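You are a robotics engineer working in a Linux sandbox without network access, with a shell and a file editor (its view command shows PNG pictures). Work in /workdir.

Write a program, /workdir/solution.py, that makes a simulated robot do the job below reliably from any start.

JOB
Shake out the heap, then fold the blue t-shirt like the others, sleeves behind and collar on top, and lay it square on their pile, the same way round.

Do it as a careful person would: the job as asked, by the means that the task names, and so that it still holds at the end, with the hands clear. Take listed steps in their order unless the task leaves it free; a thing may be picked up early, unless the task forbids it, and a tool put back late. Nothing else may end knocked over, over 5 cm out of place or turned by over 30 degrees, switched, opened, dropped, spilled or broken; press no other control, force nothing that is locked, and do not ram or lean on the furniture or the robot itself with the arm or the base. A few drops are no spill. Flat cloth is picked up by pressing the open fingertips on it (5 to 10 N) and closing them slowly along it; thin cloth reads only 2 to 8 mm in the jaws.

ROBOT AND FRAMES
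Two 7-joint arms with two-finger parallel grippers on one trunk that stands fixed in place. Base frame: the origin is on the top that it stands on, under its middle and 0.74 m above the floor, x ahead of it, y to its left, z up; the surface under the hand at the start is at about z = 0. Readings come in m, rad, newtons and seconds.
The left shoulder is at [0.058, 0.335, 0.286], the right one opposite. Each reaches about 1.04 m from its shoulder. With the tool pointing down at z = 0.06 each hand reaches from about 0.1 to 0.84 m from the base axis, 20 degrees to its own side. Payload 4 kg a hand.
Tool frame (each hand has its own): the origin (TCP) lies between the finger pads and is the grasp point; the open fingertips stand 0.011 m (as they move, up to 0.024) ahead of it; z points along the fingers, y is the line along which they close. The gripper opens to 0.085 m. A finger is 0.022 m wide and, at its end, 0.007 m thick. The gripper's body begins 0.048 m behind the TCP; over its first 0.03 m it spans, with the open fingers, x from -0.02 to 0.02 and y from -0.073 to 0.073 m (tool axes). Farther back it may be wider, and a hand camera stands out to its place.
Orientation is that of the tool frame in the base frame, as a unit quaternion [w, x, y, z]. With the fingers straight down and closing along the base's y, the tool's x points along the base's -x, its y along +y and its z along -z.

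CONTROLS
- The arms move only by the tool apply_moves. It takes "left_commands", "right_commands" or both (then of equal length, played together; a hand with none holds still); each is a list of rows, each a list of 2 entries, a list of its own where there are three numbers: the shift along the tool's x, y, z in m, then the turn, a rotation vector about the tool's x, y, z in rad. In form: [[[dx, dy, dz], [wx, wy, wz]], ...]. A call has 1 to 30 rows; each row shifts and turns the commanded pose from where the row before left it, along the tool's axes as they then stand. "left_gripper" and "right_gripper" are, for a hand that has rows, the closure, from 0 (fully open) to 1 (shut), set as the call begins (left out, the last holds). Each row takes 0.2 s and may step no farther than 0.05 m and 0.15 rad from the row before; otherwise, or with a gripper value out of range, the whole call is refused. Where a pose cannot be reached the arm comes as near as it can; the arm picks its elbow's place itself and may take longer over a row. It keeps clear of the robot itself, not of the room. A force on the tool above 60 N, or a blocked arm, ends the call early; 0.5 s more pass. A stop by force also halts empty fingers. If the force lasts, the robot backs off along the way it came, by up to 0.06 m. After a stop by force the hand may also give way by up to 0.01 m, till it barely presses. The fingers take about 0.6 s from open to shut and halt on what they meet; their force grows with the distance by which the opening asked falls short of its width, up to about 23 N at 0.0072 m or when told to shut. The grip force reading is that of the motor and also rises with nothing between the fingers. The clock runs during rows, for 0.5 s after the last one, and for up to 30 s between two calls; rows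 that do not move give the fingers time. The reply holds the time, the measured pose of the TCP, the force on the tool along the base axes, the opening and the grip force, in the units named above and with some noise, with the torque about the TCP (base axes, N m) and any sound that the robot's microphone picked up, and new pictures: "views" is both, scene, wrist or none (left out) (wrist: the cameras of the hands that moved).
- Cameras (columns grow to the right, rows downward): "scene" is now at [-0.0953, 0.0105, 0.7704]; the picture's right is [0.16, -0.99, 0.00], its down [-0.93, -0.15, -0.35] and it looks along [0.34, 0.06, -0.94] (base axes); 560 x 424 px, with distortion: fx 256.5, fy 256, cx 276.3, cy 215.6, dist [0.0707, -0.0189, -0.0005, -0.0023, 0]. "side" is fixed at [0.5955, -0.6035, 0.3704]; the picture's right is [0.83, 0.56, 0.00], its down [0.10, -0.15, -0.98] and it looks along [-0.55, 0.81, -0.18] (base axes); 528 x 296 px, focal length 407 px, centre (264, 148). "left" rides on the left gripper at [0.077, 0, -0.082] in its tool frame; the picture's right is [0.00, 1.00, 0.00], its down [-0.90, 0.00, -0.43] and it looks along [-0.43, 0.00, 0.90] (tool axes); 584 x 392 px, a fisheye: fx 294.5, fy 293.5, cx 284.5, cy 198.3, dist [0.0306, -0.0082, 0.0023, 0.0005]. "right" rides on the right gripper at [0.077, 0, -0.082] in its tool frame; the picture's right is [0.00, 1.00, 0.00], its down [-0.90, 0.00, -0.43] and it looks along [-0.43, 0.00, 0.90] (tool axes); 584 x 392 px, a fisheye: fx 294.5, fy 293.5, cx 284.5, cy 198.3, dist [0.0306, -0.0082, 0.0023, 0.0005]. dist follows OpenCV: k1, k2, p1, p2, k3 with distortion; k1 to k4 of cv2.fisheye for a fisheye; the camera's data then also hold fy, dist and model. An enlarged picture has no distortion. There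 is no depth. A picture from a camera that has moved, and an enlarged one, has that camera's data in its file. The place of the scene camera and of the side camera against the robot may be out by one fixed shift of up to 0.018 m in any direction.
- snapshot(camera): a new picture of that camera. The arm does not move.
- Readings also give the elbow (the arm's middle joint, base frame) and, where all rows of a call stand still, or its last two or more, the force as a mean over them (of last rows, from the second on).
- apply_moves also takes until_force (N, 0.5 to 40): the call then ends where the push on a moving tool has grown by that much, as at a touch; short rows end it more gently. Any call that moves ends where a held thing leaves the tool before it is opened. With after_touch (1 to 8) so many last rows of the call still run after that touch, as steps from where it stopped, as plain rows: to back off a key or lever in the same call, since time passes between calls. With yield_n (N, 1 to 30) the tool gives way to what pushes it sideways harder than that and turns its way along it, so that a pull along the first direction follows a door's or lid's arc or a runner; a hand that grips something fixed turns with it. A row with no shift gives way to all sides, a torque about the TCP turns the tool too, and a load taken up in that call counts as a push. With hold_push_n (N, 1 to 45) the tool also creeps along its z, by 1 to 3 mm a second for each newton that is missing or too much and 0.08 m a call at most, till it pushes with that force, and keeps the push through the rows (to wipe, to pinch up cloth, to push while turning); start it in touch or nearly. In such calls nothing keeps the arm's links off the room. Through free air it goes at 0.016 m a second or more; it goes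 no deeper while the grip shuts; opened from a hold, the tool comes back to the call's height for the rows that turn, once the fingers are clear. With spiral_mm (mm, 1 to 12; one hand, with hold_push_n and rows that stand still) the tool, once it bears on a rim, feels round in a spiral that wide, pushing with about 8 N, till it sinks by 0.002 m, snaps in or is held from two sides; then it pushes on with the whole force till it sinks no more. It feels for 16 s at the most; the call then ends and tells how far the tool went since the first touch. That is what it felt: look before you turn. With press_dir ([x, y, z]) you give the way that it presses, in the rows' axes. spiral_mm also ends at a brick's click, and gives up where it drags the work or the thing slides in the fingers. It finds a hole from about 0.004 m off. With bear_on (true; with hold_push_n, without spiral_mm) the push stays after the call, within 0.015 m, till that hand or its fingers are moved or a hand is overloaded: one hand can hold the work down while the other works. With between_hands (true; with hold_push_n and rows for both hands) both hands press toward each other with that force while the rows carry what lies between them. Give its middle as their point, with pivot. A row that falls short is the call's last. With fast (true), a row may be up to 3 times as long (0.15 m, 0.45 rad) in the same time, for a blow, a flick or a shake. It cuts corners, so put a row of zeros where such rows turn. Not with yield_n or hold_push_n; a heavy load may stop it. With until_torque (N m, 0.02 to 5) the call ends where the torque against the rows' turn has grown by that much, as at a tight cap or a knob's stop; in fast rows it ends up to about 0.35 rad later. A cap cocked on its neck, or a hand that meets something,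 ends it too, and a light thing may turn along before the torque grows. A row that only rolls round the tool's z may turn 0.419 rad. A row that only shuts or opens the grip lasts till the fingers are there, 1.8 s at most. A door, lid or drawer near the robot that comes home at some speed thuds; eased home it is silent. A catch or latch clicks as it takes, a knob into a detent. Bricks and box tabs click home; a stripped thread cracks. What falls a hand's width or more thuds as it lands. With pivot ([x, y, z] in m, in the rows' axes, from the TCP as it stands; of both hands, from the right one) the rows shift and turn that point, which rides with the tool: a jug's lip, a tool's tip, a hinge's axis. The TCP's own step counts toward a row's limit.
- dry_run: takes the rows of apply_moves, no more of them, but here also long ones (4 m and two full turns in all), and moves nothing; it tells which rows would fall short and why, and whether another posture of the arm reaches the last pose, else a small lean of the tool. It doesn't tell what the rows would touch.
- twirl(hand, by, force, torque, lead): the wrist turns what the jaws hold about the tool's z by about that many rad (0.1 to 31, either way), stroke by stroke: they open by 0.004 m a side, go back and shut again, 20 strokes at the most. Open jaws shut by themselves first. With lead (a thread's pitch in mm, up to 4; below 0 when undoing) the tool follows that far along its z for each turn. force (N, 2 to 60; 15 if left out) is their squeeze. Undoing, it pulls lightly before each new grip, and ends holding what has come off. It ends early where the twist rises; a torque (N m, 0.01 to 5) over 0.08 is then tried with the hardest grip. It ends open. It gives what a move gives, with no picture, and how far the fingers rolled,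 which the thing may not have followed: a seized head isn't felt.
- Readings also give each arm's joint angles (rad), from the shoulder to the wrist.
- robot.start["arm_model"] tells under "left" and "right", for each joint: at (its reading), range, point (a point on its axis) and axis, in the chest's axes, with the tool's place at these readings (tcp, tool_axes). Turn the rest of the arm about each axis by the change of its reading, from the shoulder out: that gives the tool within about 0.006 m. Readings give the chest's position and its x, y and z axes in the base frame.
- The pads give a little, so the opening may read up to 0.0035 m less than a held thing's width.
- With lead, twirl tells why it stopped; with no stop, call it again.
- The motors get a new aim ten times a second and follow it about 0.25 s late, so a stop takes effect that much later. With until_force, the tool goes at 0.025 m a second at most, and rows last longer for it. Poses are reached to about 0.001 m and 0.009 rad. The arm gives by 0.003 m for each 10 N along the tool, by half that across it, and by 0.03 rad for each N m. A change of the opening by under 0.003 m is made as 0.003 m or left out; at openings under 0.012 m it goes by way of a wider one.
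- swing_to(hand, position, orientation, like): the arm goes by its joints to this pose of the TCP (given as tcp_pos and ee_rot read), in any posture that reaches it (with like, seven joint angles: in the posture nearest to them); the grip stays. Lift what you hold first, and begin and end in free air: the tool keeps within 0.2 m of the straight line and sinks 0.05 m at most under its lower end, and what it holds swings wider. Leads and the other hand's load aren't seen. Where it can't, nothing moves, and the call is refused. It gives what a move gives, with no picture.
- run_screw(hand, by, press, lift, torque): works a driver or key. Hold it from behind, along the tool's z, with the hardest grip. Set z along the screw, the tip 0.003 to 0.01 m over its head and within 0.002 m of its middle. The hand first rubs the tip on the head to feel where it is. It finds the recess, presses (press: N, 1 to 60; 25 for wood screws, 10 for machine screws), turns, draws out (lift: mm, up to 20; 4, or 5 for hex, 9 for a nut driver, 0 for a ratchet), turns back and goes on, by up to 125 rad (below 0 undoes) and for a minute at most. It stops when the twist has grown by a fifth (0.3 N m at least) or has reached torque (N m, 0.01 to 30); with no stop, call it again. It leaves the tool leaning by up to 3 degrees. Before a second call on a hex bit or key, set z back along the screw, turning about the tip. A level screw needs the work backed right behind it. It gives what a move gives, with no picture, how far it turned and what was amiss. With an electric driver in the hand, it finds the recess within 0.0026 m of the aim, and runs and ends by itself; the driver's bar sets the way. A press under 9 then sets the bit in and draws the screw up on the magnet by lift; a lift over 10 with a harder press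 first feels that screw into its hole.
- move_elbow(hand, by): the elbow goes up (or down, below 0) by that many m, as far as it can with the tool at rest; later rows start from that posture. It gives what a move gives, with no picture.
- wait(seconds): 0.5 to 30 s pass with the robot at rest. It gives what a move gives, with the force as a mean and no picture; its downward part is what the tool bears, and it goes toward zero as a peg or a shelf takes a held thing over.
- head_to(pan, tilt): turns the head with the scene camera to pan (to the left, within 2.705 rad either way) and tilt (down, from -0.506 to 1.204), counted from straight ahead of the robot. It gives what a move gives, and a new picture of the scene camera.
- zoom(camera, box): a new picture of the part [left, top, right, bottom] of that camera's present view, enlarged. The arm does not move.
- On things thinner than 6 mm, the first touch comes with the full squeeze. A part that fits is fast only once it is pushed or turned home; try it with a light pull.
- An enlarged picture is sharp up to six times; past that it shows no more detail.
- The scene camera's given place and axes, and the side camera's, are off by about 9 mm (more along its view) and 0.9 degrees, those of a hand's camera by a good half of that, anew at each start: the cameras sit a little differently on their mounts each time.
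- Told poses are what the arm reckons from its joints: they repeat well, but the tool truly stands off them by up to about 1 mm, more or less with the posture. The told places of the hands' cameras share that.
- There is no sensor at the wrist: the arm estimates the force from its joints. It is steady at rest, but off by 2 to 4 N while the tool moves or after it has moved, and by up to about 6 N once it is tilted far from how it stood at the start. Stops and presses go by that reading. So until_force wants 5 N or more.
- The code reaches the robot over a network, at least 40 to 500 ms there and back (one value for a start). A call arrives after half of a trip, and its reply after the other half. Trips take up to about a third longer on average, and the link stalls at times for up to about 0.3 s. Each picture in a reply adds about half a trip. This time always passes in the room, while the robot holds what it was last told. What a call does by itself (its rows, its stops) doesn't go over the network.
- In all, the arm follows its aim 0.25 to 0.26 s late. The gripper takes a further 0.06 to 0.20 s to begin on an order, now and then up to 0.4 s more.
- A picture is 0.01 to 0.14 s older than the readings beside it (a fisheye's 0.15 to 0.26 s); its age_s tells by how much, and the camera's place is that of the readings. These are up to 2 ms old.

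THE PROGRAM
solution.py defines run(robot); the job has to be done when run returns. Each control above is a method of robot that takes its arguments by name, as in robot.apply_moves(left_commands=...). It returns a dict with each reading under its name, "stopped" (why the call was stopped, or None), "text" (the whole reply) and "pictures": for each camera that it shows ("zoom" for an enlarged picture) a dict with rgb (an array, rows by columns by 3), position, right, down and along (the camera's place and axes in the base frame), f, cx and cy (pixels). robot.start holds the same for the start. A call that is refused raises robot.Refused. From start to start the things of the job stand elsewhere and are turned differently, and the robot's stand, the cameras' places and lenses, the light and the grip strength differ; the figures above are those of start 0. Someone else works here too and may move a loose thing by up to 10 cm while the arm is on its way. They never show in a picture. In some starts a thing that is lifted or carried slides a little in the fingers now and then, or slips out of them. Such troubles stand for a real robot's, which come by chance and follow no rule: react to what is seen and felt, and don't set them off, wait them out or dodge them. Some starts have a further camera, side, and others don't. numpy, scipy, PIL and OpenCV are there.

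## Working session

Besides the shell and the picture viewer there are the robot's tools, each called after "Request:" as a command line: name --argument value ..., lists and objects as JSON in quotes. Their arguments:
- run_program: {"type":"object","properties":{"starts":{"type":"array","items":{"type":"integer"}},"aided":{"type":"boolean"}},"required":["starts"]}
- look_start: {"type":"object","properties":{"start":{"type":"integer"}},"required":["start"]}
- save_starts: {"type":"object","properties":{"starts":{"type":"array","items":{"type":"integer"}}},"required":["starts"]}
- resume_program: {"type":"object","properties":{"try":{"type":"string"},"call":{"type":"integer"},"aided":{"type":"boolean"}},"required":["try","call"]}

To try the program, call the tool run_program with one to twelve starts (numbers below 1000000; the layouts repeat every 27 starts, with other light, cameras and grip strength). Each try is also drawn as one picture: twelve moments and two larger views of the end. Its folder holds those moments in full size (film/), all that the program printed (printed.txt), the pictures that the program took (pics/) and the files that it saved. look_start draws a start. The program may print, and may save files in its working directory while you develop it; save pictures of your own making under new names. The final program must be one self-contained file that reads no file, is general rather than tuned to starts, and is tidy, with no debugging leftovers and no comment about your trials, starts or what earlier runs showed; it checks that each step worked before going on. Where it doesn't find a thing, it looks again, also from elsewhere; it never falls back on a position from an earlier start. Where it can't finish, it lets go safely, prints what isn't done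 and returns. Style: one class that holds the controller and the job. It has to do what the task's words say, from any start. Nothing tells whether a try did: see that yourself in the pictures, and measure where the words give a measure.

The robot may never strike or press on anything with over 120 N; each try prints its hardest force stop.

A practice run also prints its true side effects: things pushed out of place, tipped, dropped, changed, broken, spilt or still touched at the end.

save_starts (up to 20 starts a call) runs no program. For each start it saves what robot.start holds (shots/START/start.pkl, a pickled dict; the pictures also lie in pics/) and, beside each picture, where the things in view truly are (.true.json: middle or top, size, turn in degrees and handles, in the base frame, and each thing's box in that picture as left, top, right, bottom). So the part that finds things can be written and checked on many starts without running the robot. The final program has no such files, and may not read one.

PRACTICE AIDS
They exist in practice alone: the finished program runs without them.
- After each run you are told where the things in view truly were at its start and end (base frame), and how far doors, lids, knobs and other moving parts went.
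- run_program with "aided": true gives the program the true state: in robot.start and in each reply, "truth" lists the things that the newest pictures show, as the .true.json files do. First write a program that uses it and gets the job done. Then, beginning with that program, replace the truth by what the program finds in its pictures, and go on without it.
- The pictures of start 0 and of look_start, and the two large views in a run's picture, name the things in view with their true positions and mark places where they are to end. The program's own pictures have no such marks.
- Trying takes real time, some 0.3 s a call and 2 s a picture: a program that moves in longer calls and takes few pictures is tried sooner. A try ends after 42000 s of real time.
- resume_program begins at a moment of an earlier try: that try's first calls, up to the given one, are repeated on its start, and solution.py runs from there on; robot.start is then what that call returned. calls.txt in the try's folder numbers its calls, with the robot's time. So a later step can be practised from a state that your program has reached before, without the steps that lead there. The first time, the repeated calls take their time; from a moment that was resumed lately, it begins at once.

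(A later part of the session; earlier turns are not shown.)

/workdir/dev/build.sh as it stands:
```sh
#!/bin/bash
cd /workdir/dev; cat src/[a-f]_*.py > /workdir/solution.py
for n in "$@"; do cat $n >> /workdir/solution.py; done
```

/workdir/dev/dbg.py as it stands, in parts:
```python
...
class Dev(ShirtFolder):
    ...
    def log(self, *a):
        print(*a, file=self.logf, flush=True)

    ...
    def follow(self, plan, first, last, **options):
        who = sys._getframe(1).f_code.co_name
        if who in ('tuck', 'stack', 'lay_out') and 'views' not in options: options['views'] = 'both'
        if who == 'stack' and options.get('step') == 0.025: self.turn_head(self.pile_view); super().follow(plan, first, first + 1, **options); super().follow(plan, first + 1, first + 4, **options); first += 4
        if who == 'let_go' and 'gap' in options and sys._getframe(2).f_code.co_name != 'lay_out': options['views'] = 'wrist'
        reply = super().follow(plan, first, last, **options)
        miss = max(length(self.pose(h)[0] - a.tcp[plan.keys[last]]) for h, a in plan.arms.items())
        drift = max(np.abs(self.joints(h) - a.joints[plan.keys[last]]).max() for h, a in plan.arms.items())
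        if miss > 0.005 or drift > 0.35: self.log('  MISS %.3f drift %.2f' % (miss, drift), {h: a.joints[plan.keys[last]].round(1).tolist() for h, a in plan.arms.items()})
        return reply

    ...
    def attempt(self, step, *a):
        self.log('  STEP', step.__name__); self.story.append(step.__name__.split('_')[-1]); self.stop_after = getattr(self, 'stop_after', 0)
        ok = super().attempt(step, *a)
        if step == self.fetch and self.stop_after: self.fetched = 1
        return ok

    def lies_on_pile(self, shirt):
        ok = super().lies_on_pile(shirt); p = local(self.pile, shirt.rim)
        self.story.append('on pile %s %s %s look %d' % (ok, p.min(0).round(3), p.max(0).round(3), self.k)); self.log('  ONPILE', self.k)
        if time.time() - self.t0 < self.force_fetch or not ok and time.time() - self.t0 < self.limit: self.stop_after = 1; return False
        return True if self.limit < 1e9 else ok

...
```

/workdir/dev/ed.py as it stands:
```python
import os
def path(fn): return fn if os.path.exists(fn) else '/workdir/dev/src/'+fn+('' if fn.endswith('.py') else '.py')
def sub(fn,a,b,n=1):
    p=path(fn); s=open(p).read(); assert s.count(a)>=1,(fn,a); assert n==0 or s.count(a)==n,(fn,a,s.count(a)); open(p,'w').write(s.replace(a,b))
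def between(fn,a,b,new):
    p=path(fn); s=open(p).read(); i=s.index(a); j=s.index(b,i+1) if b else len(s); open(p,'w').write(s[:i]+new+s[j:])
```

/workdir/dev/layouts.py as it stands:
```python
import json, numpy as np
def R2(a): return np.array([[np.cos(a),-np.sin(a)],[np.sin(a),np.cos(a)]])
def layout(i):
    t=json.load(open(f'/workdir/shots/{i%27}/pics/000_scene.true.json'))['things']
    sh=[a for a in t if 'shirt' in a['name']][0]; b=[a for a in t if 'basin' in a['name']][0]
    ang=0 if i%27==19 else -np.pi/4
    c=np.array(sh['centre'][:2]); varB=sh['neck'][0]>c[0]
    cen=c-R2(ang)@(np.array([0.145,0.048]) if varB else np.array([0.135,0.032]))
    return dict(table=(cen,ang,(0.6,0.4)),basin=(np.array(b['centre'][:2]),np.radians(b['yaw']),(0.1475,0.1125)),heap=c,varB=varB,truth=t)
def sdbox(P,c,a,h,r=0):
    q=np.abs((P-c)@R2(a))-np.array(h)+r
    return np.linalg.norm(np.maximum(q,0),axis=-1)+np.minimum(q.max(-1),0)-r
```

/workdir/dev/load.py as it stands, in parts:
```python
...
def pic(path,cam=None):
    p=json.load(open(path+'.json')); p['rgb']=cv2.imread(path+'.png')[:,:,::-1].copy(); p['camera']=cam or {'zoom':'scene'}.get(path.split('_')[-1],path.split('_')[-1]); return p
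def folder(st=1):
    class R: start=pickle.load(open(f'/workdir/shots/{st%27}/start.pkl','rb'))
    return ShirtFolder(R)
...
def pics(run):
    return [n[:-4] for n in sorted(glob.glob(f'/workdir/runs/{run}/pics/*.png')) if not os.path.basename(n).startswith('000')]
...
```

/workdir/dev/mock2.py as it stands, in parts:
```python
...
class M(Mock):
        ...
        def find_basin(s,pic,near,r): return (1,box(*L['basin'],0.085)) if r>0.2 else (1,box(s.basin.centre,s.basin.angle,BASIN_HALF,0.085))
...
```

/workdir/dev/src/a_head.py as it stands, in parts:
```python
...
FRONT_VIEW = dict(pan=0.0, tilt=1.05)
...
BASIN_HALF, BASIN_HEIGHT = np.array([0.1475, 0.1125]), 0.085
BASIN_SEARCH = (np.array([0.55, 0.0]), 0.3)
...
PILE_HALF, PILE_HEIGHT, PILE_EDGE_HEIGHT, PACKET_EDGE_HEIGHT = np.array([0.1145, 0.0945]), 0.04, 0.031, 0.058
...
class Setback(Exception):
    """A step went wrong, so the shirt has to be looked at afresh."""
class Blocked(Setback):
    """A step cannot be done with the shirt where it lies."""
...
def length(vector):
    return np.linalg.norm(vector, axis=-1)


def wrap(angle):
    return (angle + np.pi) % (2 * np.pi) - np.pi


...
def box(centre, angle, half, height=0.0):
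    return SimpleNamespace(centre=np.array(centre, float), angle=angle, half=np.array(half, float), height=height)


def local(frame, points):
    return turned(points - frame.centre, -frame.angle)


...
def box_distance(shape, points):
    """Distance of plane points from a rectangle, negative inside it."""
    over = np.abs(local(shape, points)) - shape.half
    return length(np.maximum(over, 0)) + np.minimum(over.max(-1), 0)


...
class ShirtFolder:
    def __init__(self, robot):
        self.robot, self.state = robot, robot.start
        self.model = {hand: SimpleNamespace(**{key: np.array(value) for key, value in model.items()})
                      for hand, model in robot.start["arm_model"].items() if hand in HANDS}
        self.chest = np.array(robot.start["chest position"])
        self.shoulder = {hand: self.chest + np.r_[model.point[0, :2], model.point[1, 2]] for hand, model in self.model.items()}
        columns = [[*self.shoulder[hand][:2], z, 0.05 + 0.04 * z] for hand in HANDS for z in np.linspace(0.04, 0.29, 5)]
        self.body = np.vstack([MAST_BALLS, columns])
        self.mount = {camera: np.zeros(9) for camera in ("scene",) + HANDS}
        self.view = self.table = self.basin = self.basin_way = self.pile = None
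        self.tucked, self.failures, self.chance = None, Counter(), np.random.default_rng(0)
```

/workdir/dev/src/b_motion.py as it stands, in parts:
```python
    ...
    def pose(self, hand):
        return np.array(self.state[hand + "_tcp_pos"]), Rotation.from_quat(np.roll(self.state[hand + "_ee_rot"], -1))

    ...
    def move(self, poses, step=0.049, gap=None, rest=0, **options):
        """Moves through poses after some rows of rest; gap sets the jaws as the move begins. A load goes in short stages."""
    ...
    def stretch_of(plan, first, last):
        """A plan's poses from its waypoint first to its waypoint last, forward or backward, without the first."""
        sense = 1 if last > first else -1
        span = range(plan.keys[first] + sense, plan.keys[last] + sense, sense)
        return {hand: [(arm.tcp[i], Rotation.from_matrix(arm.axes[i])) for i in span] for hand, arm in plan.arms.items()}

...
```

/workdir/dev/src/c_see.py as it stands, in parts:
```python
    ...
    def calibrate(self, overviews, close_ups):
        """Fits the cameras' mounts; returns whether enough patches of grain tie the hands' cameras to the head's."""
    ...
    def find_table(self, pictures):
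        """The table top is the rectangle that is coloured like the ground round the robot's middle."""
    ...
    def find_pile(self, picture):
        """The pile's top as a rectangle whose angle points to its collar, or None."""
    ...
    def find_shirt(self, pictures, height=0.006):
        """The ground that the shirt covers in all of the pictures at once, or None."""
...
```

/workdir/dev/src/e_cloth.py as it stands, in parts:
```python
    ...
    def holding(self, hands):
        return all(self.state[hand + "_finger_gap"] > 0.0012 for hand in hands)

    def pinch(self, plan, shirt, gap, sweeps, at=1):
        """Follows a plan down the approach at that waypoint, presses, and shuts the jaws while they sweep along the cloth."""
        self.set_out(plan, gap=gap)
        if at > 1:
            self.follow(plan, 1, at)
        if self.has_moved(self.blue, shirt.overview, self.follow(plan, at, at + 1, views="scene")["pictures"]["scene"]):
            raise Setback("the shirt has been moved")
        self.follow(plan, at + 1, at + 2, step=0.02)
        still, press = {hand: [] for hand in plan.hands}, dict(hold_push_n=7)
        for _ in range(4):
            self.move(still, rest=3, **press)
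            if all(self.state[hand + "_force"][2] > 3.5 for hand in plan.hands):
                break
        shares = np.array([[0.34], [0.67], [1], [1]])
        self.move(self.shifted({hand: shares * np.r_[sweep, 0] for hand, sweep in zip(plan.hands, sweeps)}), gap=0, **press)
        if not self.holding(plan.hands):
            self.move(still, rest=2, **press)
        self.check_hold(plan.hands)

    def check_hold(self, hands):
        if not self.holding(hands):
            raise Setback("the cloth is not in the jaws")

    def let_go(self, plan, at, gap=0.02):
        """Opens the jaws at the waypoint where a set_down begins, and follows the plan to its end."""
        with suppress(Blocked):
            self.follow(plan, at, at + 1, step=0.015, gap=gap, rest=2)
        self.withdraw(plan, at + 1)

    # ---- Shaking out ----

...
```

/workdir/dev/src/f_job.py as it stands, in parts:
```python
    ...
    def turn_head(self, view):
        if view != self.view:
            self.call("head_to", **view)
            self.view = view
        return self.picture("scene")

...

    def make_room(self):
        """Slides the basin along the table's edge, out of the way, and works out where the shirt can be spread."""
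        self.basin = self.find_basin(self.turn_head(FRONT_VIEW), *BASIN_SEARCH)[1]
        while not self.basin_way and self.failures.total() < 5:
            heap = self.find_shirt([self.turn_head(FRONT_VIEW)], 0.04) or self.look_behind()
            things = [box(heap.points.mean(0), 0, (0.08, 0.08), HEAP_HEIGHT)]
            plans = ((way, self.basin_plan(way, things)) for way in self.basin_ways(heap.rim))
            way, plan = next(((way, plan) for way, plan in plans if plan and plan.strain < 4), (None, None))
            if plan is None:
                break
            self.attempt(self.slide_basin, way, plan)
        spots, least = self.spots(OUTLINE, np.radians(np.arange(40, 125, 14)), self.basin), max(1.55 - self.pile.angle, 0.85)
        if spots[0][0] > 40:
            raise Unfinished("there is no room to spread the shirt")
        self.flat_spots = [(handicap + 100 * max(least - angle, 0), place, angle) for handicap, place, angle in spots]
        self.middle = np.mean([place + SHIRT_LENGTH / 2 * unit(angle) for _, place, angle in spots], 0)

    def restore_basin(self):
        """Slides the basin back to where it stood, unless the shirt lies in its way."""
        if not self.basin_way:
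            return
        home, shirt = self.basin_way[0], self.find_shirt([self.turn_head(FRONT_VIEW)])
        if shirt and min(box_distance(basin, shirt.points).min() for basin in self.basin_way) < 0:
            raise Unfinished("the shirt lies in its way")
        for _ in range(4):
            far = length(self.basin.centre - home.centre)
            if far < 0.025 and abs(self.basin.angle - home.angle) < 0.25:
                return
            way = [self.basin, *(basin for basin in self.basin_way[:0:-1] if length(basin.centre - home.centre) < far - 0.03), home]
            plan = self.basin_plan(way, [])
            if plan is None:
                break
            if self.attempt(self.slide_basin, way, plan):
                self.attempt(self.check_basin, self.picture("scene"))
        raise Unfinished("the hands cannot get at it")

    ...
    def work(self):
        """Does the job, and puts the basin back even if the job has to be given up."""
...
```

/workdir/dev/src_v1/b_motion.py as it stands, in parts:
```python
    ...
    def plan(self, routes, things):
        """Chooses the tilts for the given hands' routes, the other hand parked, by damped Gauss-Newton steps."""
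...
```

Request:
run_program --starts '[195,181,163,174,210,165,6,19,7,13,24,8]' --aided true

```text
start 195: the program ran to its end; ended at 72 s after 30 calls; force stops 0; side effects: none; picture: runs/021_start195/film.png
truly, at the start (base frame, m): blue t-shirt middle [0.154, -0.179, 0.033], its own corners (two of the hem, then the upper outer ends) [[0.204, -0.232, 0.002], [0.155, -0.191, 0.002], [0.193, -0.081, 0.001], [0.138, -0.275, 0.001]], the middle of its top edge [0.102, -0.104, 0.002], 20% lying open; washing basin middle [0.512, -0.25, 0.043], turned -35.0 degrees
truly, at the end (base frame, m): blue t-shirt middle [0.154, -0.179, 0.033], its own corners (two of the hem, then the upper outer ends) [[0.204, -0.232, 0.002], [0.155, -0.191, 0.002], [0.193, -0.081, 0.001], [0.138, -0.275, 0.001]], the middle of its top edge [0.102, -0.104, 0.002], 20% lying open; washing basin middle [0.512, -0.25, 0.043], turned -35.0 degrees
cal True 7s [29, 12, 0, 1, 0, 0, 1, 24, 9, 13, 0, 6, 13, 19, 20, 1, 16, 22, 16, 1, 16, 16, 15, 28, 25, 23, 12, 32]
ERR TypeError("'NoneType' object is not subscriptable") 1500
real 267 clock 70.8

start 181: the program ran to its end; ended at 72 s after 30 calls; force stops 0; side effects: none; picture: runs/021_start181/film.png
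truly, at the start (base frame, m): blue t-shirt middle [0.245, 0.048, 0.033], its own corners (two of the hem, then the upper outer ends) [[0.171, 0.05, 0.002], [0.235, 0.055, 0.002], [0.286, -0.049, 0.001], [0.188, 0.126, 0.001]], the middle of its top edge [0.334, 0.031, 0.002], 20% lying open; washing basin middle [0.526, 0.241, 0.043], turned 10.0 degrees
truly, at the end (base frame, m): blue t-shirt middle [0.245, 0.048, 0.033], its own corners (two of the hem, then the upper outer ends) [[0.171, 0.05, 0.002], [0.235, 0.055, 0.002], [0.286, -0.049, 0.001], [0.188, 0.126, 0.001]], the middle of its top edge [0.334, 0.031, 0.002], 20% lying open; washing basin middle [0.526, 0.241, 0.043], turned 10.0 degrees
cal True 8s [24, 10, 0, 11, 0, 0, 0, 24, 9, 22, 5, 0, 2, 76, 36, 41, 71, 46, 21, 24, 55, 57, 12, 16, 7, 39, 11, 40]
ERR TypeError("'NoneType' object is not subscriptable") 1500
real 267 clock 70.4

start 163: the program ran to its end; ended at 72 s after 30 calls; force stops 0; side effects: none; picture: runs/021_start163/film.png
truly, at the start (base frame, m): blue t-shirt middle [0.224, 0.033, 0.033], its own corners (two of the hem, then the upper outer ends) [[0.275, -0.02, 0.002], [0.226, 0.021, 0.002], [0.263, 0.131, 0.001], [0.209, -0.063, 0.001]], the middle of its top edge [0.173, 0.109, 0.002], 20% lying open; washing basin middle [0.584, -0.014, 0.043], turned -43.0 degrees
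truly, at the end (base frame, m): blue t-shirt middle [0.224, 0.033, 0.033], its own corners (two of the hem, then the upper outer ends) [[0.275, -0.02, 0.002], [0.226, 0.021, 0.002], [0.263, 0.131, 0.001], [0.209, -0.063, 0.001]], the middle of its top edge [0.173, 0.109, 0.002], 20% lying open
cal True 9s [19, 0, 0, 7, 0, 0, 0, 4, 0, 13, 0, 0, 2, 54, 47, 41, 50, 37, 27, 32, 42, 31, 17, 18, 12, 47, 21, 23]
ERR TypeError("'NoneType' object is not subscriptable") 1500
real 246 clock 70.7

start 174: the program ran to its end; ended at 77 s after 30 calls; force stops 0; side effects: none; picture: runs/021_start174/film.png
truly, at the start (base frame, m): blue t-shirt middle [0.242, 0.037, 0.033], its own corners (two of the hem, then the upper outer ends) [[0.192, 0.091, 0.002], [0.241, 0.049, 0.002], [0.203, -0.06, 0.001], [0.258, 0.133, 0.001]], the middle of its top edge [0.294, -0.038, 0.002], 20% lying open; washing basin middle [0.57, -0.011, 0.043], turned -52.0 degrees
truly, at the end (base frame, m): blue t-shirt middle [0.242, 0.037, 0.033], its own corners (two of the hem, then the upper outer ends) [[0.192, 0.091, 0.002], [0.241, 0.049, 0.002], [0.203, -0.06, 0.001], [0.258, 0.133, 0.001]], the middle of its top edge [0.294, -0.038, 0.002], 20% lying open
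cal True 11s [21, 4, 0, 2, 0, 0, 0, 18, 3, 18, 1, 0, 6, 56, 45, 46, 43, 36, 24, 40, 38, 30, 11, 13, 13, 38, 19, 17]
ERR TypeError("'NoneType' object is not subscriptable") 1500
real 275 clock 75.5

start 210: the program ran to its end; ended at 72 s after 30 calls; force stops 0; side effects: none; picture: runs/021_start210/film.png
truly, at the start (base frame, m): blue t-shirt middle [0.242, 0.037, 0.033], its own corners (two of the hem, then the upper outer ends) [[0.192, 0.091, 0.002], [0.241, 0.049, 0.002], [0.203, -0.06, 0.001], [0.258, 0.133, 0.001]], the middle of its top edge [0.294, -0.038, 0.002], 20% lying open; washing basin middle [0.57, -0.024, 0.043], turned -48.0 degrees
truly, at the end (base frame, m): blue t-shirt middle [0.242, 0.037, 0.033], its own corners (two of the hem, then the upper outer ends) [[0.192, 0.091, 0.002], [0.241, 0.049, 0.002], [0.203, -0.06, 0.001], [0.258, 0.133, 0.001]], the middle of its top edge [0.294, -0.038, 0.002], 20% lying open
cal True 10s [16, 4, 0, 7, 0, 0, 1, 21, 1, 23, 2, 0, 8, 48, 55, 39, 40, 41, 29, 28, 32, 33, 16, 20, 24, 43, 24, 25]
ERR TypeError("'NoneType' object is not subscriptable") 1500
real 262 clock 70.9

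start 165: the program ran to its end; ended at 65 s after 30 calls; force stops 0; side effects: none; picture: runs/021_start165/film.png
truly, at the start (base frame, m): blue t-shirt middle [0.207, -0.139, 0.033], its own corners (two of the hem, then the upper outer ends) [[0.156, -0.086, 0.002], [0.206, -0.127, 0.002], [0.168, -0.237, 0.001], [0.222, -0.043, 0.001]], the middle of its top edge [0.258, -0.215, 0.002], 20% lying open; washing basin middle [0.53, -0.187, 0.043], turned -36.0 degrees
truly, at the end (base frame, m): blue t-shirt middle [0.207, -0.139, 0.033], its own corners (two of the hem, then the upper outer ends) [[0.156, -0.086, 0.002], [0.206, -0.127, 0.002], [0.168, -0.237, 0.001], [0.222, -0.043, 0.001]], the middle of its top edge [0.258, -0.215, 0.002], 20% lying open
cal True 6s [16, 9, 3, 4, 0, 0, 7, 19, 9, 13, 0, 0, 17, 18, 24, 1, 10, 28, 18, 0, 8, 17, 17, 28, 27, 31, 10, 24]
ERR TypeError("'NoneType' object is not subscriptable") 1500
real 231 clock 63.7

start 6: the program ran to its end; ended at 74 s after 30 calls; force stops 0; side effects: none; picture: runs/021_start6/film.png
truly, at the start (base frame, m): blue t-shirt middle [0.154, -0.179, 0.033], its own corners (two of the hem, then the upper outer ends) [[0.204, -0.232, 0.002], [0.155, -0.191, 0.002], [0.193, -0.081, 0.001], [0.138, -0.275, 0.001]], the middle of its top edge [0.102, -0.104, 0.002], 20% lying open; washing basin middle [0.512, -0.25, 0.043], turned -35.0 degrees
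truly, at the end (base frame, m): blue t-shirt middle [0.154, -0.179, 0.033], its own corners (two of the hem, then the upper outer ends) [[0.204, -0.232, 0.002], [0.155, -0.191, 0.002], [0.193, -0.081, 0.001], [0.138, -0.275, 0.001]], the middle of its top edge [0.102, -0.104, 0.002], 20% lying open; washing basin middle [0.512, -0.25, 0.043], turned -35.0 degrees
cal True 10s [20, 11, 0, 3, 0, 0, 1, 17, 9, 15, 1, 4, 13, 18, 23, 2, 15, 22, 17, 1, 12, 17, 18, 27, 26, 25, 11, 30]
ERR TypeError("'NoneType' object is not subscriptable") 1500
real 267 clock 73.0

start 19: the program ran to its end; ended at 73 s after 30 calls; force stops 0; side effects: none; picture: runs/021_start19/film.png
truly, at the start (base frame, m): blue t-shirt middle [0.245, 0.048, 0.033], its own corners (two of the hem, then the upper outer ends) [[0.171, 0.05, 0.002], [0.235, 0.055, 0.002], [0.286, -0.049, 0.001], [0.188, 0.126, 0.001]], the middle of its top edge [0.334, 0.031, 0.002], 20% lying open; washing basin middle [0.526, 0.241, 0.043], turned 10.0 degrees
truly, at the end (base frame, m): blue t-shirt middle [0.245, 0.048, 0.033], its own corners (two of the hem, then the upper outer ends) [[0.171, 0.05, 0.002], [0.235, 0.055, 0.002], [0.286, -0.049, 0.001], [0.188, 0.126, 0.001]], the middle of its top edge [0.334, 0.031, 0.002], 20% lying open; washing basin middle [0.526, 0.241, 0.043], turned 10.0 degrees
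cal True 8s [23, 9, 0, 9, 0, 0, 0, 19, 2, 15, 3, 3, 2, 101, 32, 37, 73, 60, 16, 35, 68, 58, 8, 13, 13, 39, 19, 41]
ERR TypeError("'NoneType' object is not subscriptable") 1500
real 274 clock 72.1

start 7: the program ran to its end; ended at 73 s after 30 calls; force stops 0; side effects: none; picture: runs/021_start7/film.png
truly, at the start (base frame, m): blue t-shirt middle [0.26, -0.214, 0.033], its own corners (two of the hem, then the upper outer ends) [[0.311, -0.268, 0.002], [0.261, -0.226, 0.002], [0.299, -0.116, 0.001], [0.245, -0.31, 0.001]], the middle of its top edge [0.209, -0.139, 0.002], 20% lying open; washing basin middle [0.613, -0.278, 0.043], turned -55.0 degrees
truly, at the end (base frame, m): blue t-shirt middle [0.26, -0.214, 0.033], its own corners (two of the hem, then the upper outer ends) [[0.311, -0.268, 0.002], [0.261, -0.226, 0.002], [0.299, -0.116, 0.001], [0.245, -0.31, 0.001]], the middle of its top edge [0.209, -0.139, 0.002], 20% lying open; washing basin middle [0.613, -0.278, 0.043], turned -55.0 degrees
cal True 10s [12, 11, 0, 9, 0, 0, 5, 14, 0, 14, 1, 0, 9, 20, 34, 0, 13, 30, 17, 1, 14, 17, 25, 41, 35, 30, 7, 24]
ERR TypeError("'NoneType' object is not subscriptable") 1500
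real 276 clock 72.0

start 13: the program ran to its end; ended at 69 s after 30 calls; force stops 0; side effects: none; picture: runs/021_start13/film.png
truly, at the start (base frame, m): blue t-shirt middle [0.172, -0.104, 0.033], its own corners (two of the hem, then the upper outer ends) [[0.121, -0.051, 0.002], [0.17, -0.092, 0.002], [0.133, -0.202, 0.001], [0.187, -0.008, 0.001]], the middle of its top edge [0.223, -0.179, 0.002], 20% lying open; washing basin middle [0.501, -0.187, 0.043], turned -58.0 degrees
truly, at the end (base frame, m): blue t-shirt middle [0.172, -0.104, 0.033], its own corners (two of the hem, then the upper outer ends) [[0.121, -0.051, 0.002], [0.17, -0.092, 0.002], [0.133, -0.202, 0.001], [0.187, -0.008, 0.001]], the middle of its top edge [0.223, -0.179, 0.002], 20% lying open
cal True 8s [20, 7, 0, 1, 2, 0, 1, 23, 7, 5, 2, 0, 10, 28, 27, 9, 19, 28, 23, 4, 16, 23, 16, 25, 24, 36, 16, 22]
ERR TypeError("'NoneType' object is not subscriptable") 1500
real 265 clock 67.3

start 24: the program ran to its end; ended at 69 s after 30 calls; force stops 0; side effects: none; picture: runs/021_start24/film.png
truly, at the start (base frame, m): blue t-shirt middle [0.295, -0.179, 0.033], its own corners (two of the hem, then the upper outer ends) [[0.346, -0.232, 0.002], [0.297, -0.191, 0.002], [0.334, -0.081, 0.001], [0.28, -0.275, 0.001]], the middle of its top edge [0.244, -0.104, 0.002], 20% lying open; washing basin middle [0.636, -0.237, 0.043], turned -55.0 degrees
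truly, at the end (base frame, m): blue t-shirt middle [0.295, -0.179, 0.033], its own corners (two of the hem, then the upper outer ends) [[0.346, -0.232, 0.002], [0.297, -0.191, 0.002], [0.334, -0.081, 0.001], [0.28, -0.275, 0.001]], the middle of its top edge [0.244, -0.104, 0.002], 20% lying open
cal True 10s [31, 24, 19, 7, 1, 0, 17, 45, 38, 23, 6, 0, 32, 55, 37, 8, 12, 46, 36, 9, 13, 48, 34, 37, 39, 36, 21, 30]
ERR TypeError("'NoneType' object is not subscriptable") 1500
real 267 clock 68.5

start 8: the program ran to its end; ended at 68 s after 30 calls; force stops 0; side effects: none; picture: runs/021_start8/film.png
truly, at the start (base frame, m): blue t-shirt middle [0.224, 0.033, 0.033], its own corners (two of the hem, then the upper outer ends) [[0.275, -0.02, 0.002], [0.226, 0.021, 0.002], [0.263, 0.131, 0.001], [0.209, -0.063, 0.001]], the middle of its top edge [0.173, 0.109, 0.002], 20% lying open; washing basin middle [0.572, -0.043, 0.043], turned -55.0 degrees
truly, at the end (base frame, m): blue t-shirt middle [0.224, 0.033, 0.033], its own corners (two of the hem, then the upper outer ends) [[0.275, -0.02, 0.002], [0.226, 0.021, 0.002], [0.263, 0.131, 0.001], [0.209, -0.063, 0.001]], the middle of its top edge [0.173, 0.109, 0.002], 20% lying open
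cal True 9s [12, 2, 0, 6, 0, 0, 0, 17, 0, 19, 0, 0, 2, 53, 60, 40, 53, 46, 32, 31, 43, 39, 19, 24, 24, 51, 27, 36]
ERR TypeError("'NoneType' object is not subscriptable") 1500
real 234 clock 67.2
```

```bash
cd /workdir/dev; export OMP_NUM_THREADS=1; cat > t_cal4.py <<'E'
from load import *
from multiprocessing import Pool
TRUE={}
for n in glob.glob('/workdir/runs/0[12]*_start*/look*.pkl'):
    st=int(n.split('start')[-1].split('/')[0].split('_')[0])
    if st in TRUE: continue
    try: d=pickle.load(open(n,'rb'))
    except Exception: continue
    for t in d.get('truth') or []:
        if 'yellow' in t['name']: TRUE[st]=t
def one(st):
    run=sys.argv[1]; f=folder(st); N=pics(f'{run}_start{st}')
    Z=[n for n in N if n.endswith('zoom')]; S=[n for n in N if n.endswith('scene')]; W=[n for n in N if n.endswith(('left','right'))]
    before=lambda z: [s for s in S if s<z][-1]
    ov=[pic(S[0]),pic(before(Z[0]))]
    f.table=f.find_table(ov); f.pile=f.find_pile(ov[1]); f.basin=f.find_basin(pic(before(Z[3])),*BASIN_SEARCH)[1]
    key=st if st in TRUE else next((k for k in sorted(TRUE) if k%27==st%27),None)
    if key is None: return st,'no truth'
    y=TRUE[key]; P=box(y['centre'][:2],np.radians(y['yaw']+90),PILE_HALF); P.angle=f.pile.angle+wrap(2*(P.angle-f.pile.angle))/2
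    e0=local(P,f.find_pile(pic(Z[4])).centre)*1000
    ok=f.calibrate([pic(z) for z in Z[:4]],[pic(w) for w in W[:4]])
    p=f.find_pile(pic(Z[4])); q=f.find_pile(pic(Z[1]))
    return st,'truth of',key,'raw',e0.round(1),'cal',(local(P,p.centre)*1000).round(1),round(np.degrees(p.angle-P.angle),1),'from link view',q and (local(P,q.centre)*1000).round(1),ok
if __name__=='__main__':
    for r in Pool(2).map(one,sorted(int(fn.split('start')[-1]) for fn in glob.glob(f'/workdir/runs/{sys.argv[1]}_start*'))): print(*r)
E
python3 t_cal4.py 021
```

```text
6 truth of 195 raw [-6.5  4.3] cal [2.7 4.3] 0.5 from link view [2.7 3.7] True
7 truth of 34 raw [24.   1.2] cal [2.3 1.6] 0.0 from link view [2.2 1.1] True
8 truth of 35 raw [ 27.4 -10.6] cal [-3.2  2.6] -0.0 from link view [-3.   3.9] True
13 no truth
19 truth of 100 raw [ 0.5 20.5] cal [-2.1  0.7] -0.0 from link view [-1.8  2.7] True
24 no truth
163 truth of 163 raw [10.5 13.1] cal [-3.4  3.7] -0.5 from link view [-3.3  4.8] True
165 truth of 165 raw [ 4.9 -8.8] cal [ 0.2 -5.8] -0.0 from link view [ 1.1 -6. ] True
174 truth of 174 raw [ 4.9 11.8] cal [-3.4 -0.7] -0.5 from link view [-3.3  0.5] True
181 truth of 181 raw [-3.5 -5.3] cal [2.2 1.1] -0.0 from link view [2.3 1. ] True
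195 truth of 195 raw [-11.1  -7.3] cal [ 1.5 -0.2] 0.5 from link view [ 1.5 -0.6] True
210 truth of 210 raw [ 12.  -19.6] cal [-1.  -0.4] 0.0 from link view [-1.5  0.2] True
```

```bash
cd /workdir/dev; export OMP_NUM_THREADS=1; cat > /tmp/e.py <<'E'
from ed import *
between('f_job','''        if not self.holding(plan.hands):
            raise Setback("the basin's wall was not caught")''','    def make_room','''        self.check_hold(plan.hands)
        for index, goal in enumerate(way[1:], 3):
            self.basin_track.append(self.basin)
            poses = self.stretch_of(plan, index, index + 1)
            stopped = self.move(poses, step=0.03)["stopped"]
            shortfall = (poses[hand][-1][0] - self.pose(hand)[0])[:2]
            self.basin = box(goal.centre - shortfall, goal.angle, BASIN_HALF, BASIN_HEIGHT)
            if stopped or length(shortfall) > 0.015:
                raise Blocked(stopped or "an arm fell short")
            self.check_hold(plan.hands)
        self.follow(plan, last - 2, last, gap=0.035, rest=3)

''')
sub('f_job','while not self.basin_way and self.failures.total() < 5:','while self.failures.total() < 5:')
sub('f_job','''            if plan is None:
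                break
            self.attempt(self.slide_basin, way, plan)
        spots''','''            if plan is None or self.attempt(self.slide_basin, way, plan):
                break
        spots''')
sub('f_job','''        if not self.basin_way:
            return
        home, shirt = self.basin_way[0], self.find_shirt([self.turn_head(FRONT_VIEW)])
        if shirt and min(box_distance(basin, shirt.points).min() for basin in self.basin_way) < 0:''','''        if not self.basin_track:
            return
        (home, *track), shirt = self.basin_track, self.find_shirt([self.turn_head(FRONT_VIEW)])
        if shirt and min(box_distance(basin, shirt.points).min() for basin in self.basin_track) < 0:''')
sub('f_job','for basin in self.basin_way[:0:-1] if','for basin in track[::-1] if')
sub('a_head','self.view = self.table = self.basin = self.basin_way = self.pile = None\n        self.tucked, self.failures,','self.view = self.table = self.basin = self.pile = self.tucked = None\n        self.basin_track, self.failures,')
sub('a_head','= None, Counter(),','= [], Counter(),')
sub('e_cloth','raise Setback("the cloth is not in the jaws")','raise Setback("the jaws are empty")')
sub('dbg.py',"        if who == 'stack' and options.get('step') == 0.025: self.turn_head(self.pile_view); super().follow(plan, first, first + 1, **options); super().follow(plan, first + 1, first + 4, **options); first += 4\n","")
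sub('dbg.py',"if time.time() - self.t0 < self.force_fetch or not ok and time.time() - self.t0 < self.limit:","if time.time() - self.t0 < self.force_fetch:")
E
PYTHONPATH=. python3 /tmp/e.py; grep -n basin_way src/* dbg.py mock2.py
cat > x2.py <<'E'


def trial(f, robot):
    f.limit = 9000
    try:
        f.work()
    finally:
        print(f.story); f.log(f.story)
E
cat all2.sh; ./build.sh dbg.py x2.py; ./all2.sh 2>&1 | cut -c1-220
```

```text
src/d_room.py:25:    def basin_ways(self, heap):
src/f_job.py:137:            plans = ((way, self.basin_plan(way, things)) for way in self.basin_ways(heap.rim))
#!/bin/bash
export OMP_NUM_THREADS=1 OPENBLAS_NUM_THREADS=1
one(){ for st in "$@"; do out=$(python3 mock2.py $st | grep -E "ERR|^\[" | sed -E 's/[0-9.]+\/[0-9]+\/[0-9.]+\/[0-9]+ //g; s/on pile [^,]*,//' | tr -d "',"); echo "$st $(grep 'PLAN cost' /tmp/mock$st.txt | grep -v close_ups | awk '{printf "%s:%s%s ",substr($8,1,3),$3,($12=="clear"?"":"!")}') short $(grep -c SHORT /tmp/mock$st.txt) miss $(grep -c MISS /tmp/mock$st.txt) $(grep LAID /tmp/mock$st.txt | sed -n 2p) $out"; done; }
A=($@); [ $# = 0 ] && A=(0 1 2 3 4 5 6 7 8 9 10 11 12 13 14 15 16 17 18 19 20 21 22 24 25); n=$(( (${#A[@]}+1)/2 ))
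one ${A[@]:0:$n} > /tmp/o1 & one ${A[@]:$n} > /tmp/o2; wait; cat /tmp/o1 /tmp/o2
0 bas:7 han:27 lay:24 han:6 lay:18 tuc:19 tuc:14 sta:56 bas:7  short 0 miss 0   LAID 0.50 -0.11 124 [basin 0.21/99/0.00/99 ends 0.78/12/1.32/1 hem 1.02/1/1.02/1 tuck 0.78/1/1.02/11 tuck 0.54/1/1.02/5 [0.432 0.174] stack 
1 bas:7 han:15 lay:15 han:10 lay:28 tuc:21 tuc:12 sta:49 bas:8  short 0 miss 1   LAID 0.32 -0.18 68 [basin 0.21/99/0.00/99 ends 0.77/12/1.32/1 hem 1.02/2/1.02/1 tuck 0.78/1/1.02/7 tuck 0.53/1/1.02/5 [0.432 0.174] stack b
2 bas:7 han:21 lay:23 han:6 lay:19 tuc:19 tuc:14 sta:53 bas:8  short 0 miss 0   LAID 0.50 -0.11 124 [basin 0.21/99/0.00/99 ends 0.78/12/1.32/1 hem 1.01/1/1.01/1 tuck 0.78/2/1.03/7 tuck 0.54/1/1.02/5 [0.432 0.174] stack b
3 bas:5 han:21 lay:19 han:10 lay:25 tuc:20 tuc:11 sta:45 bas:5  short 0 miss 0   LAID 0.40 -0.32 110 [basin 0.21/99/0.00/99 ends 0.78/12/1.32/1 hem 1.02/2/1.02/1 tuck 0.78/2/1.02/7 tuck 0.54/1/1.02/5 [0.432 0.174] stack 
4 bas:7 han:14 lay:22 han:6 lay:22 tuc:16 tuc:14 sta:76 bas:7  short 0 miss 0   LAID 0.52 -0.14 124 [basin 0.21/99/0.00/99 ends 0.78/12/1.33/0 hem 1.02/2/1.02/2 tuck 0.78/2/1.03/7 tuck 0.54/1/1.03/5 [0.432 0.174] stack b
5 bas:6 han:16 lay:18 han:10 lay:23 tuc:19 tuc:11 sta:67 bas:6  short 0 miss 0   LAID 0.43 -0.28 110 [basin 0.21/99/0.00/99 ends 0.77/12/1.31/1 hem 1.02/1/1.02/1 tuck 0.78/2/1.03/7 tuck 0.54/2/1.02/5 [0.432 0.174] stack 
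6 bas:5 han:37 lay:31 han:11 lay:25 tuc:14 tuc:10 sta:96 bas:5  short 0 miss 0   LAID 0.45 -0.34 124 [basin 0.21/99/0.00/99 ends 0.77/12/1.32/1 hem 1.02/1/1.02/1 tuck 0.78/2/1.03/11 tuck 0.53/1/1.02/5 [0.432 0.174] stack
7 bas:5 han:22 lay:17 han:10 lay:24 tuc:19 tuc:11 sta:86 bas:4  short 0 miss 0   LAID 0.40 -0.32 110 [basin 0.21/99/0.00/99 ends 0.77/12/1.32/1 hem 1.02/1/1.02/1 tuck 0.78/2/1.02/11 tuck 0.54/1/1.02/5 [0.432 0.174] stack
8 bas:7 han:15 lay:24 han:6 lay:18 tuc:16 tuc:14 sta:75 bas:8  short 0 miss 0   LAID 0.52 -0.14 124 [basin 0.21/99/0.00/99 ends 0.78/12/1.32/0 hem 1.02/2/1.02/2 tuck 0.78/2/1.03/8 tuck 0.53/1/1.02/5 [0.432 0.174] stack b
9 bas:5 han:16 lay:18 han:10 lay:23 tuc:19 tuc:11 sta:54 bas:5  short 0 miss 0   LAID 0.43 -0.28 110 [basin 0.21/99/0.00/99 ends 0.77/12/1.31/1 hem 1.02/1/1.02/1 tuck 0.78/2/1.03/7 tuck 0.54/2/1.02/5 [0.432 0.174] stack 
10 bas:6 han:15 lay:24 han:6 lay:21 tuc:16 tuc:14 sta:51 bas:7  short 0 miss 0   LAID 0.52 -0.14 124 [basin 0.21/99/0.00/99 ends 0.78/12/1.32/1 hem 1.02/2/1.02/2 tuck 0.78/2/1.03/8 tuck 0.53/1/1.02/5 [0.432 0.174] stack 
11 bas:6 han:17 lay:18 han:10 lay:35 tuc:24 tuc:12 sta:77 bas:7  short 0 miss 0   LAID 0.42 -0.20 110 [basin 0.21/99/0.00/99 ends 0.78/12/1.32/0 hem 1.02/2/1.02/2 tuck 0.78/2/1.03/7 tuck 0.53/1/1.02/5 [0.432 0.174] stack
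12 bas:6 han:14 lay:23 han:6 lay:19 tuc:15 tuc:13 sta:71 bas:8  short 0 miss 0   LAID 0.54 -0.16 124 [basin 0.21/99/0.00/99 ends 0.78/12/1.31/1 hem 1.02/1/1.02/1 tuck 0.78/2/1.03/7 tuck 0.53/1/1.02/5 [0.432 0.174] stack 
13 bas:6 han:21 lay:19 han:10 lay:24 tuc:20 tuc:10 sta:75 bas:6  short 0 miss 0   LAID 0.40 -0.32 110 [basin 0.21/99/0.00/99 ends 0.77/12/1.31/1 hem 1.02/2/1.02/1 tuck 0.78/1/1.02/7 tuck 0.53/1/1.02/5 [0.432 0.174] stack
14 bas:6 han:15 lay:25 han:6 lay:21 tuc:17 tuc:14 sta:89 bas:7  short 0 miss 0   LAID 0.52 -0.14 124 [basin 0.21/99/0.00/99 ends 0.78/12/1.32/1 hem 1.02/2/1.02/2 tuck 0.78/2/1.03/8 tuck 0.53/1/1.02/5 [0.432 0.174] stack 
15 bas:6 han:17 lay:18 han:10 lay:27 tuc:27 tuc:13 sta:46 bas:6  short 0 miss 1   LAID 0.25 -0.18 68 [basin 0.21/99/0.00/99 ends 0.78/12/1.32/0 hem 1.02/1/1.02/1 tuck 0.78/2/1.03/7 tuck 0.53/1/1.02/5 [0.432 0.174] stack 
16 bas:5 han:17 lay:25 han:7 lay:21 tuc:16 tuc:12 sta:47 bas:6  short 0 miss 0   LAID 0.47 -0.22 124 [basin 0.21/99/0.00/99 ends 0.77/11/1.95/1 hem 1.01/1/1.02/1 tuck 0.78/2/1.02/7 tuck 0.54/1/1.02/5 [0.432 0.174] stack 
17 bas:5 han:15 lay:19 han:10 lay:23 tuc:20 tuc:11 sta:56 bas:5  short 0 miss 0   LAID 0.43 -0.28 110 [basin 0.21/99/0.00/99 ends 0.77/12/1.32/1 hem 1.02/1/1.02/1 tuck 0.78/2/1.03/11 tuck 0.53/1/1.02/5 [0.432 0.174] stac
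18 bas:5 han:16 lay:24 han:7 lay:22 tuc:16 tuc:12 sta:51 bas:5  short 0 miss 0   LAID 0.47 -0.22 124 [basin 0.21/99/0.00/99 ends 0.77/12/1.31/1 hem 1.02/1/1.02/1 tuck 0.78/2/1.02/7 tuck 0.53/1/1.02/5 [0.432 0.174] stack 
19 bas:9 han:16 lay:17 han:10 lay:26 tuc:15 tuc:13 sta:55 bas:10  short 0 miss 0   LAID 0.30 -0.13 54 [basin 0.21/99/0.00/99 ends 0.78/12/1.32/1 hem 1.02/2/1.02/1 tuck 0.78/2/1.03/7 tuck 0.53/1/1.02/5 [0.432 0.174] stack
20 bas:7 han:27 lay:25 han:6 lay:18 tuc:19 tuc:14 sta:46 bas:8  short 0 miss 0   LAID 0.50 -0.11 124 [basin 0.21/99/0.00/99 ends 0.78/12/1.32/1 hem 1.02/1/1.02/1 tuck 0.78/1/1.02/11 tuck 0.54/1/1.02/5 [0.432 0.174] stack
21 bas:7 han:14 lay:15 han:10 lay:25 tuc:18 tuc:13 sta:104 bas:7  short 0 miss 1   LAID 0.26 -0.16 54 [basin 0.21/99/0.00/99 ends 0.78/12/1.95/1 hem 1.02/1/1.02/1 tuck 0.78/2/1.03/7 tuck 0.53/1/1.02/5 [0.432 0.174] stack
22 bas:7 han:17 lay:26 han:6 lay:22 tuc:18 tuc:13 sta:56 bas:7  short 0 miss 0   LAID 0.49 -0.16 124 [basin 0.21/99/0.00/99 ends 0.78/12/1.95/1 hem 1.02/2/1.02/1 tuck 0.78/2/1.03/11 tuck 0.53/1/1.02/5 [0.432 0.174] stack
24 bas:5 han:13 lay:25 han:7 lay:21 tuc:16 tuc:12 sta:75 bas:5  short 0 miss 0   LAID 0.47 -0.22 124 [basin 0.21/99/0.00/99 ends 0.77/12/1.32/1 hem 1.02/1/1.02/1 tuck 0.78/1/1.02/7 tuck 0.53/1/1.02/5 [0.432 0.174] stack 
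25 bas:6 han:17 lay:18 han:10 lay:27 tuc:26 tuc:13 sta:64 bas:6  short 0 miss 1   LAID 0.25 -0.18 68 [basin 0.21/99/0.00/99 ends 0.78/12/1.96/1 hem 1.02/1/1.02/1 tuck 0.78/2/1.03/7 tuck 0.53/1/1.02/5 [0.432 0.174] stack 
```

```bash
cd /workdir/dev; rm -rf src_v9; cp -r src src_v9; ./build.sh dbg.py x2.py
```

```text
(no output)
```

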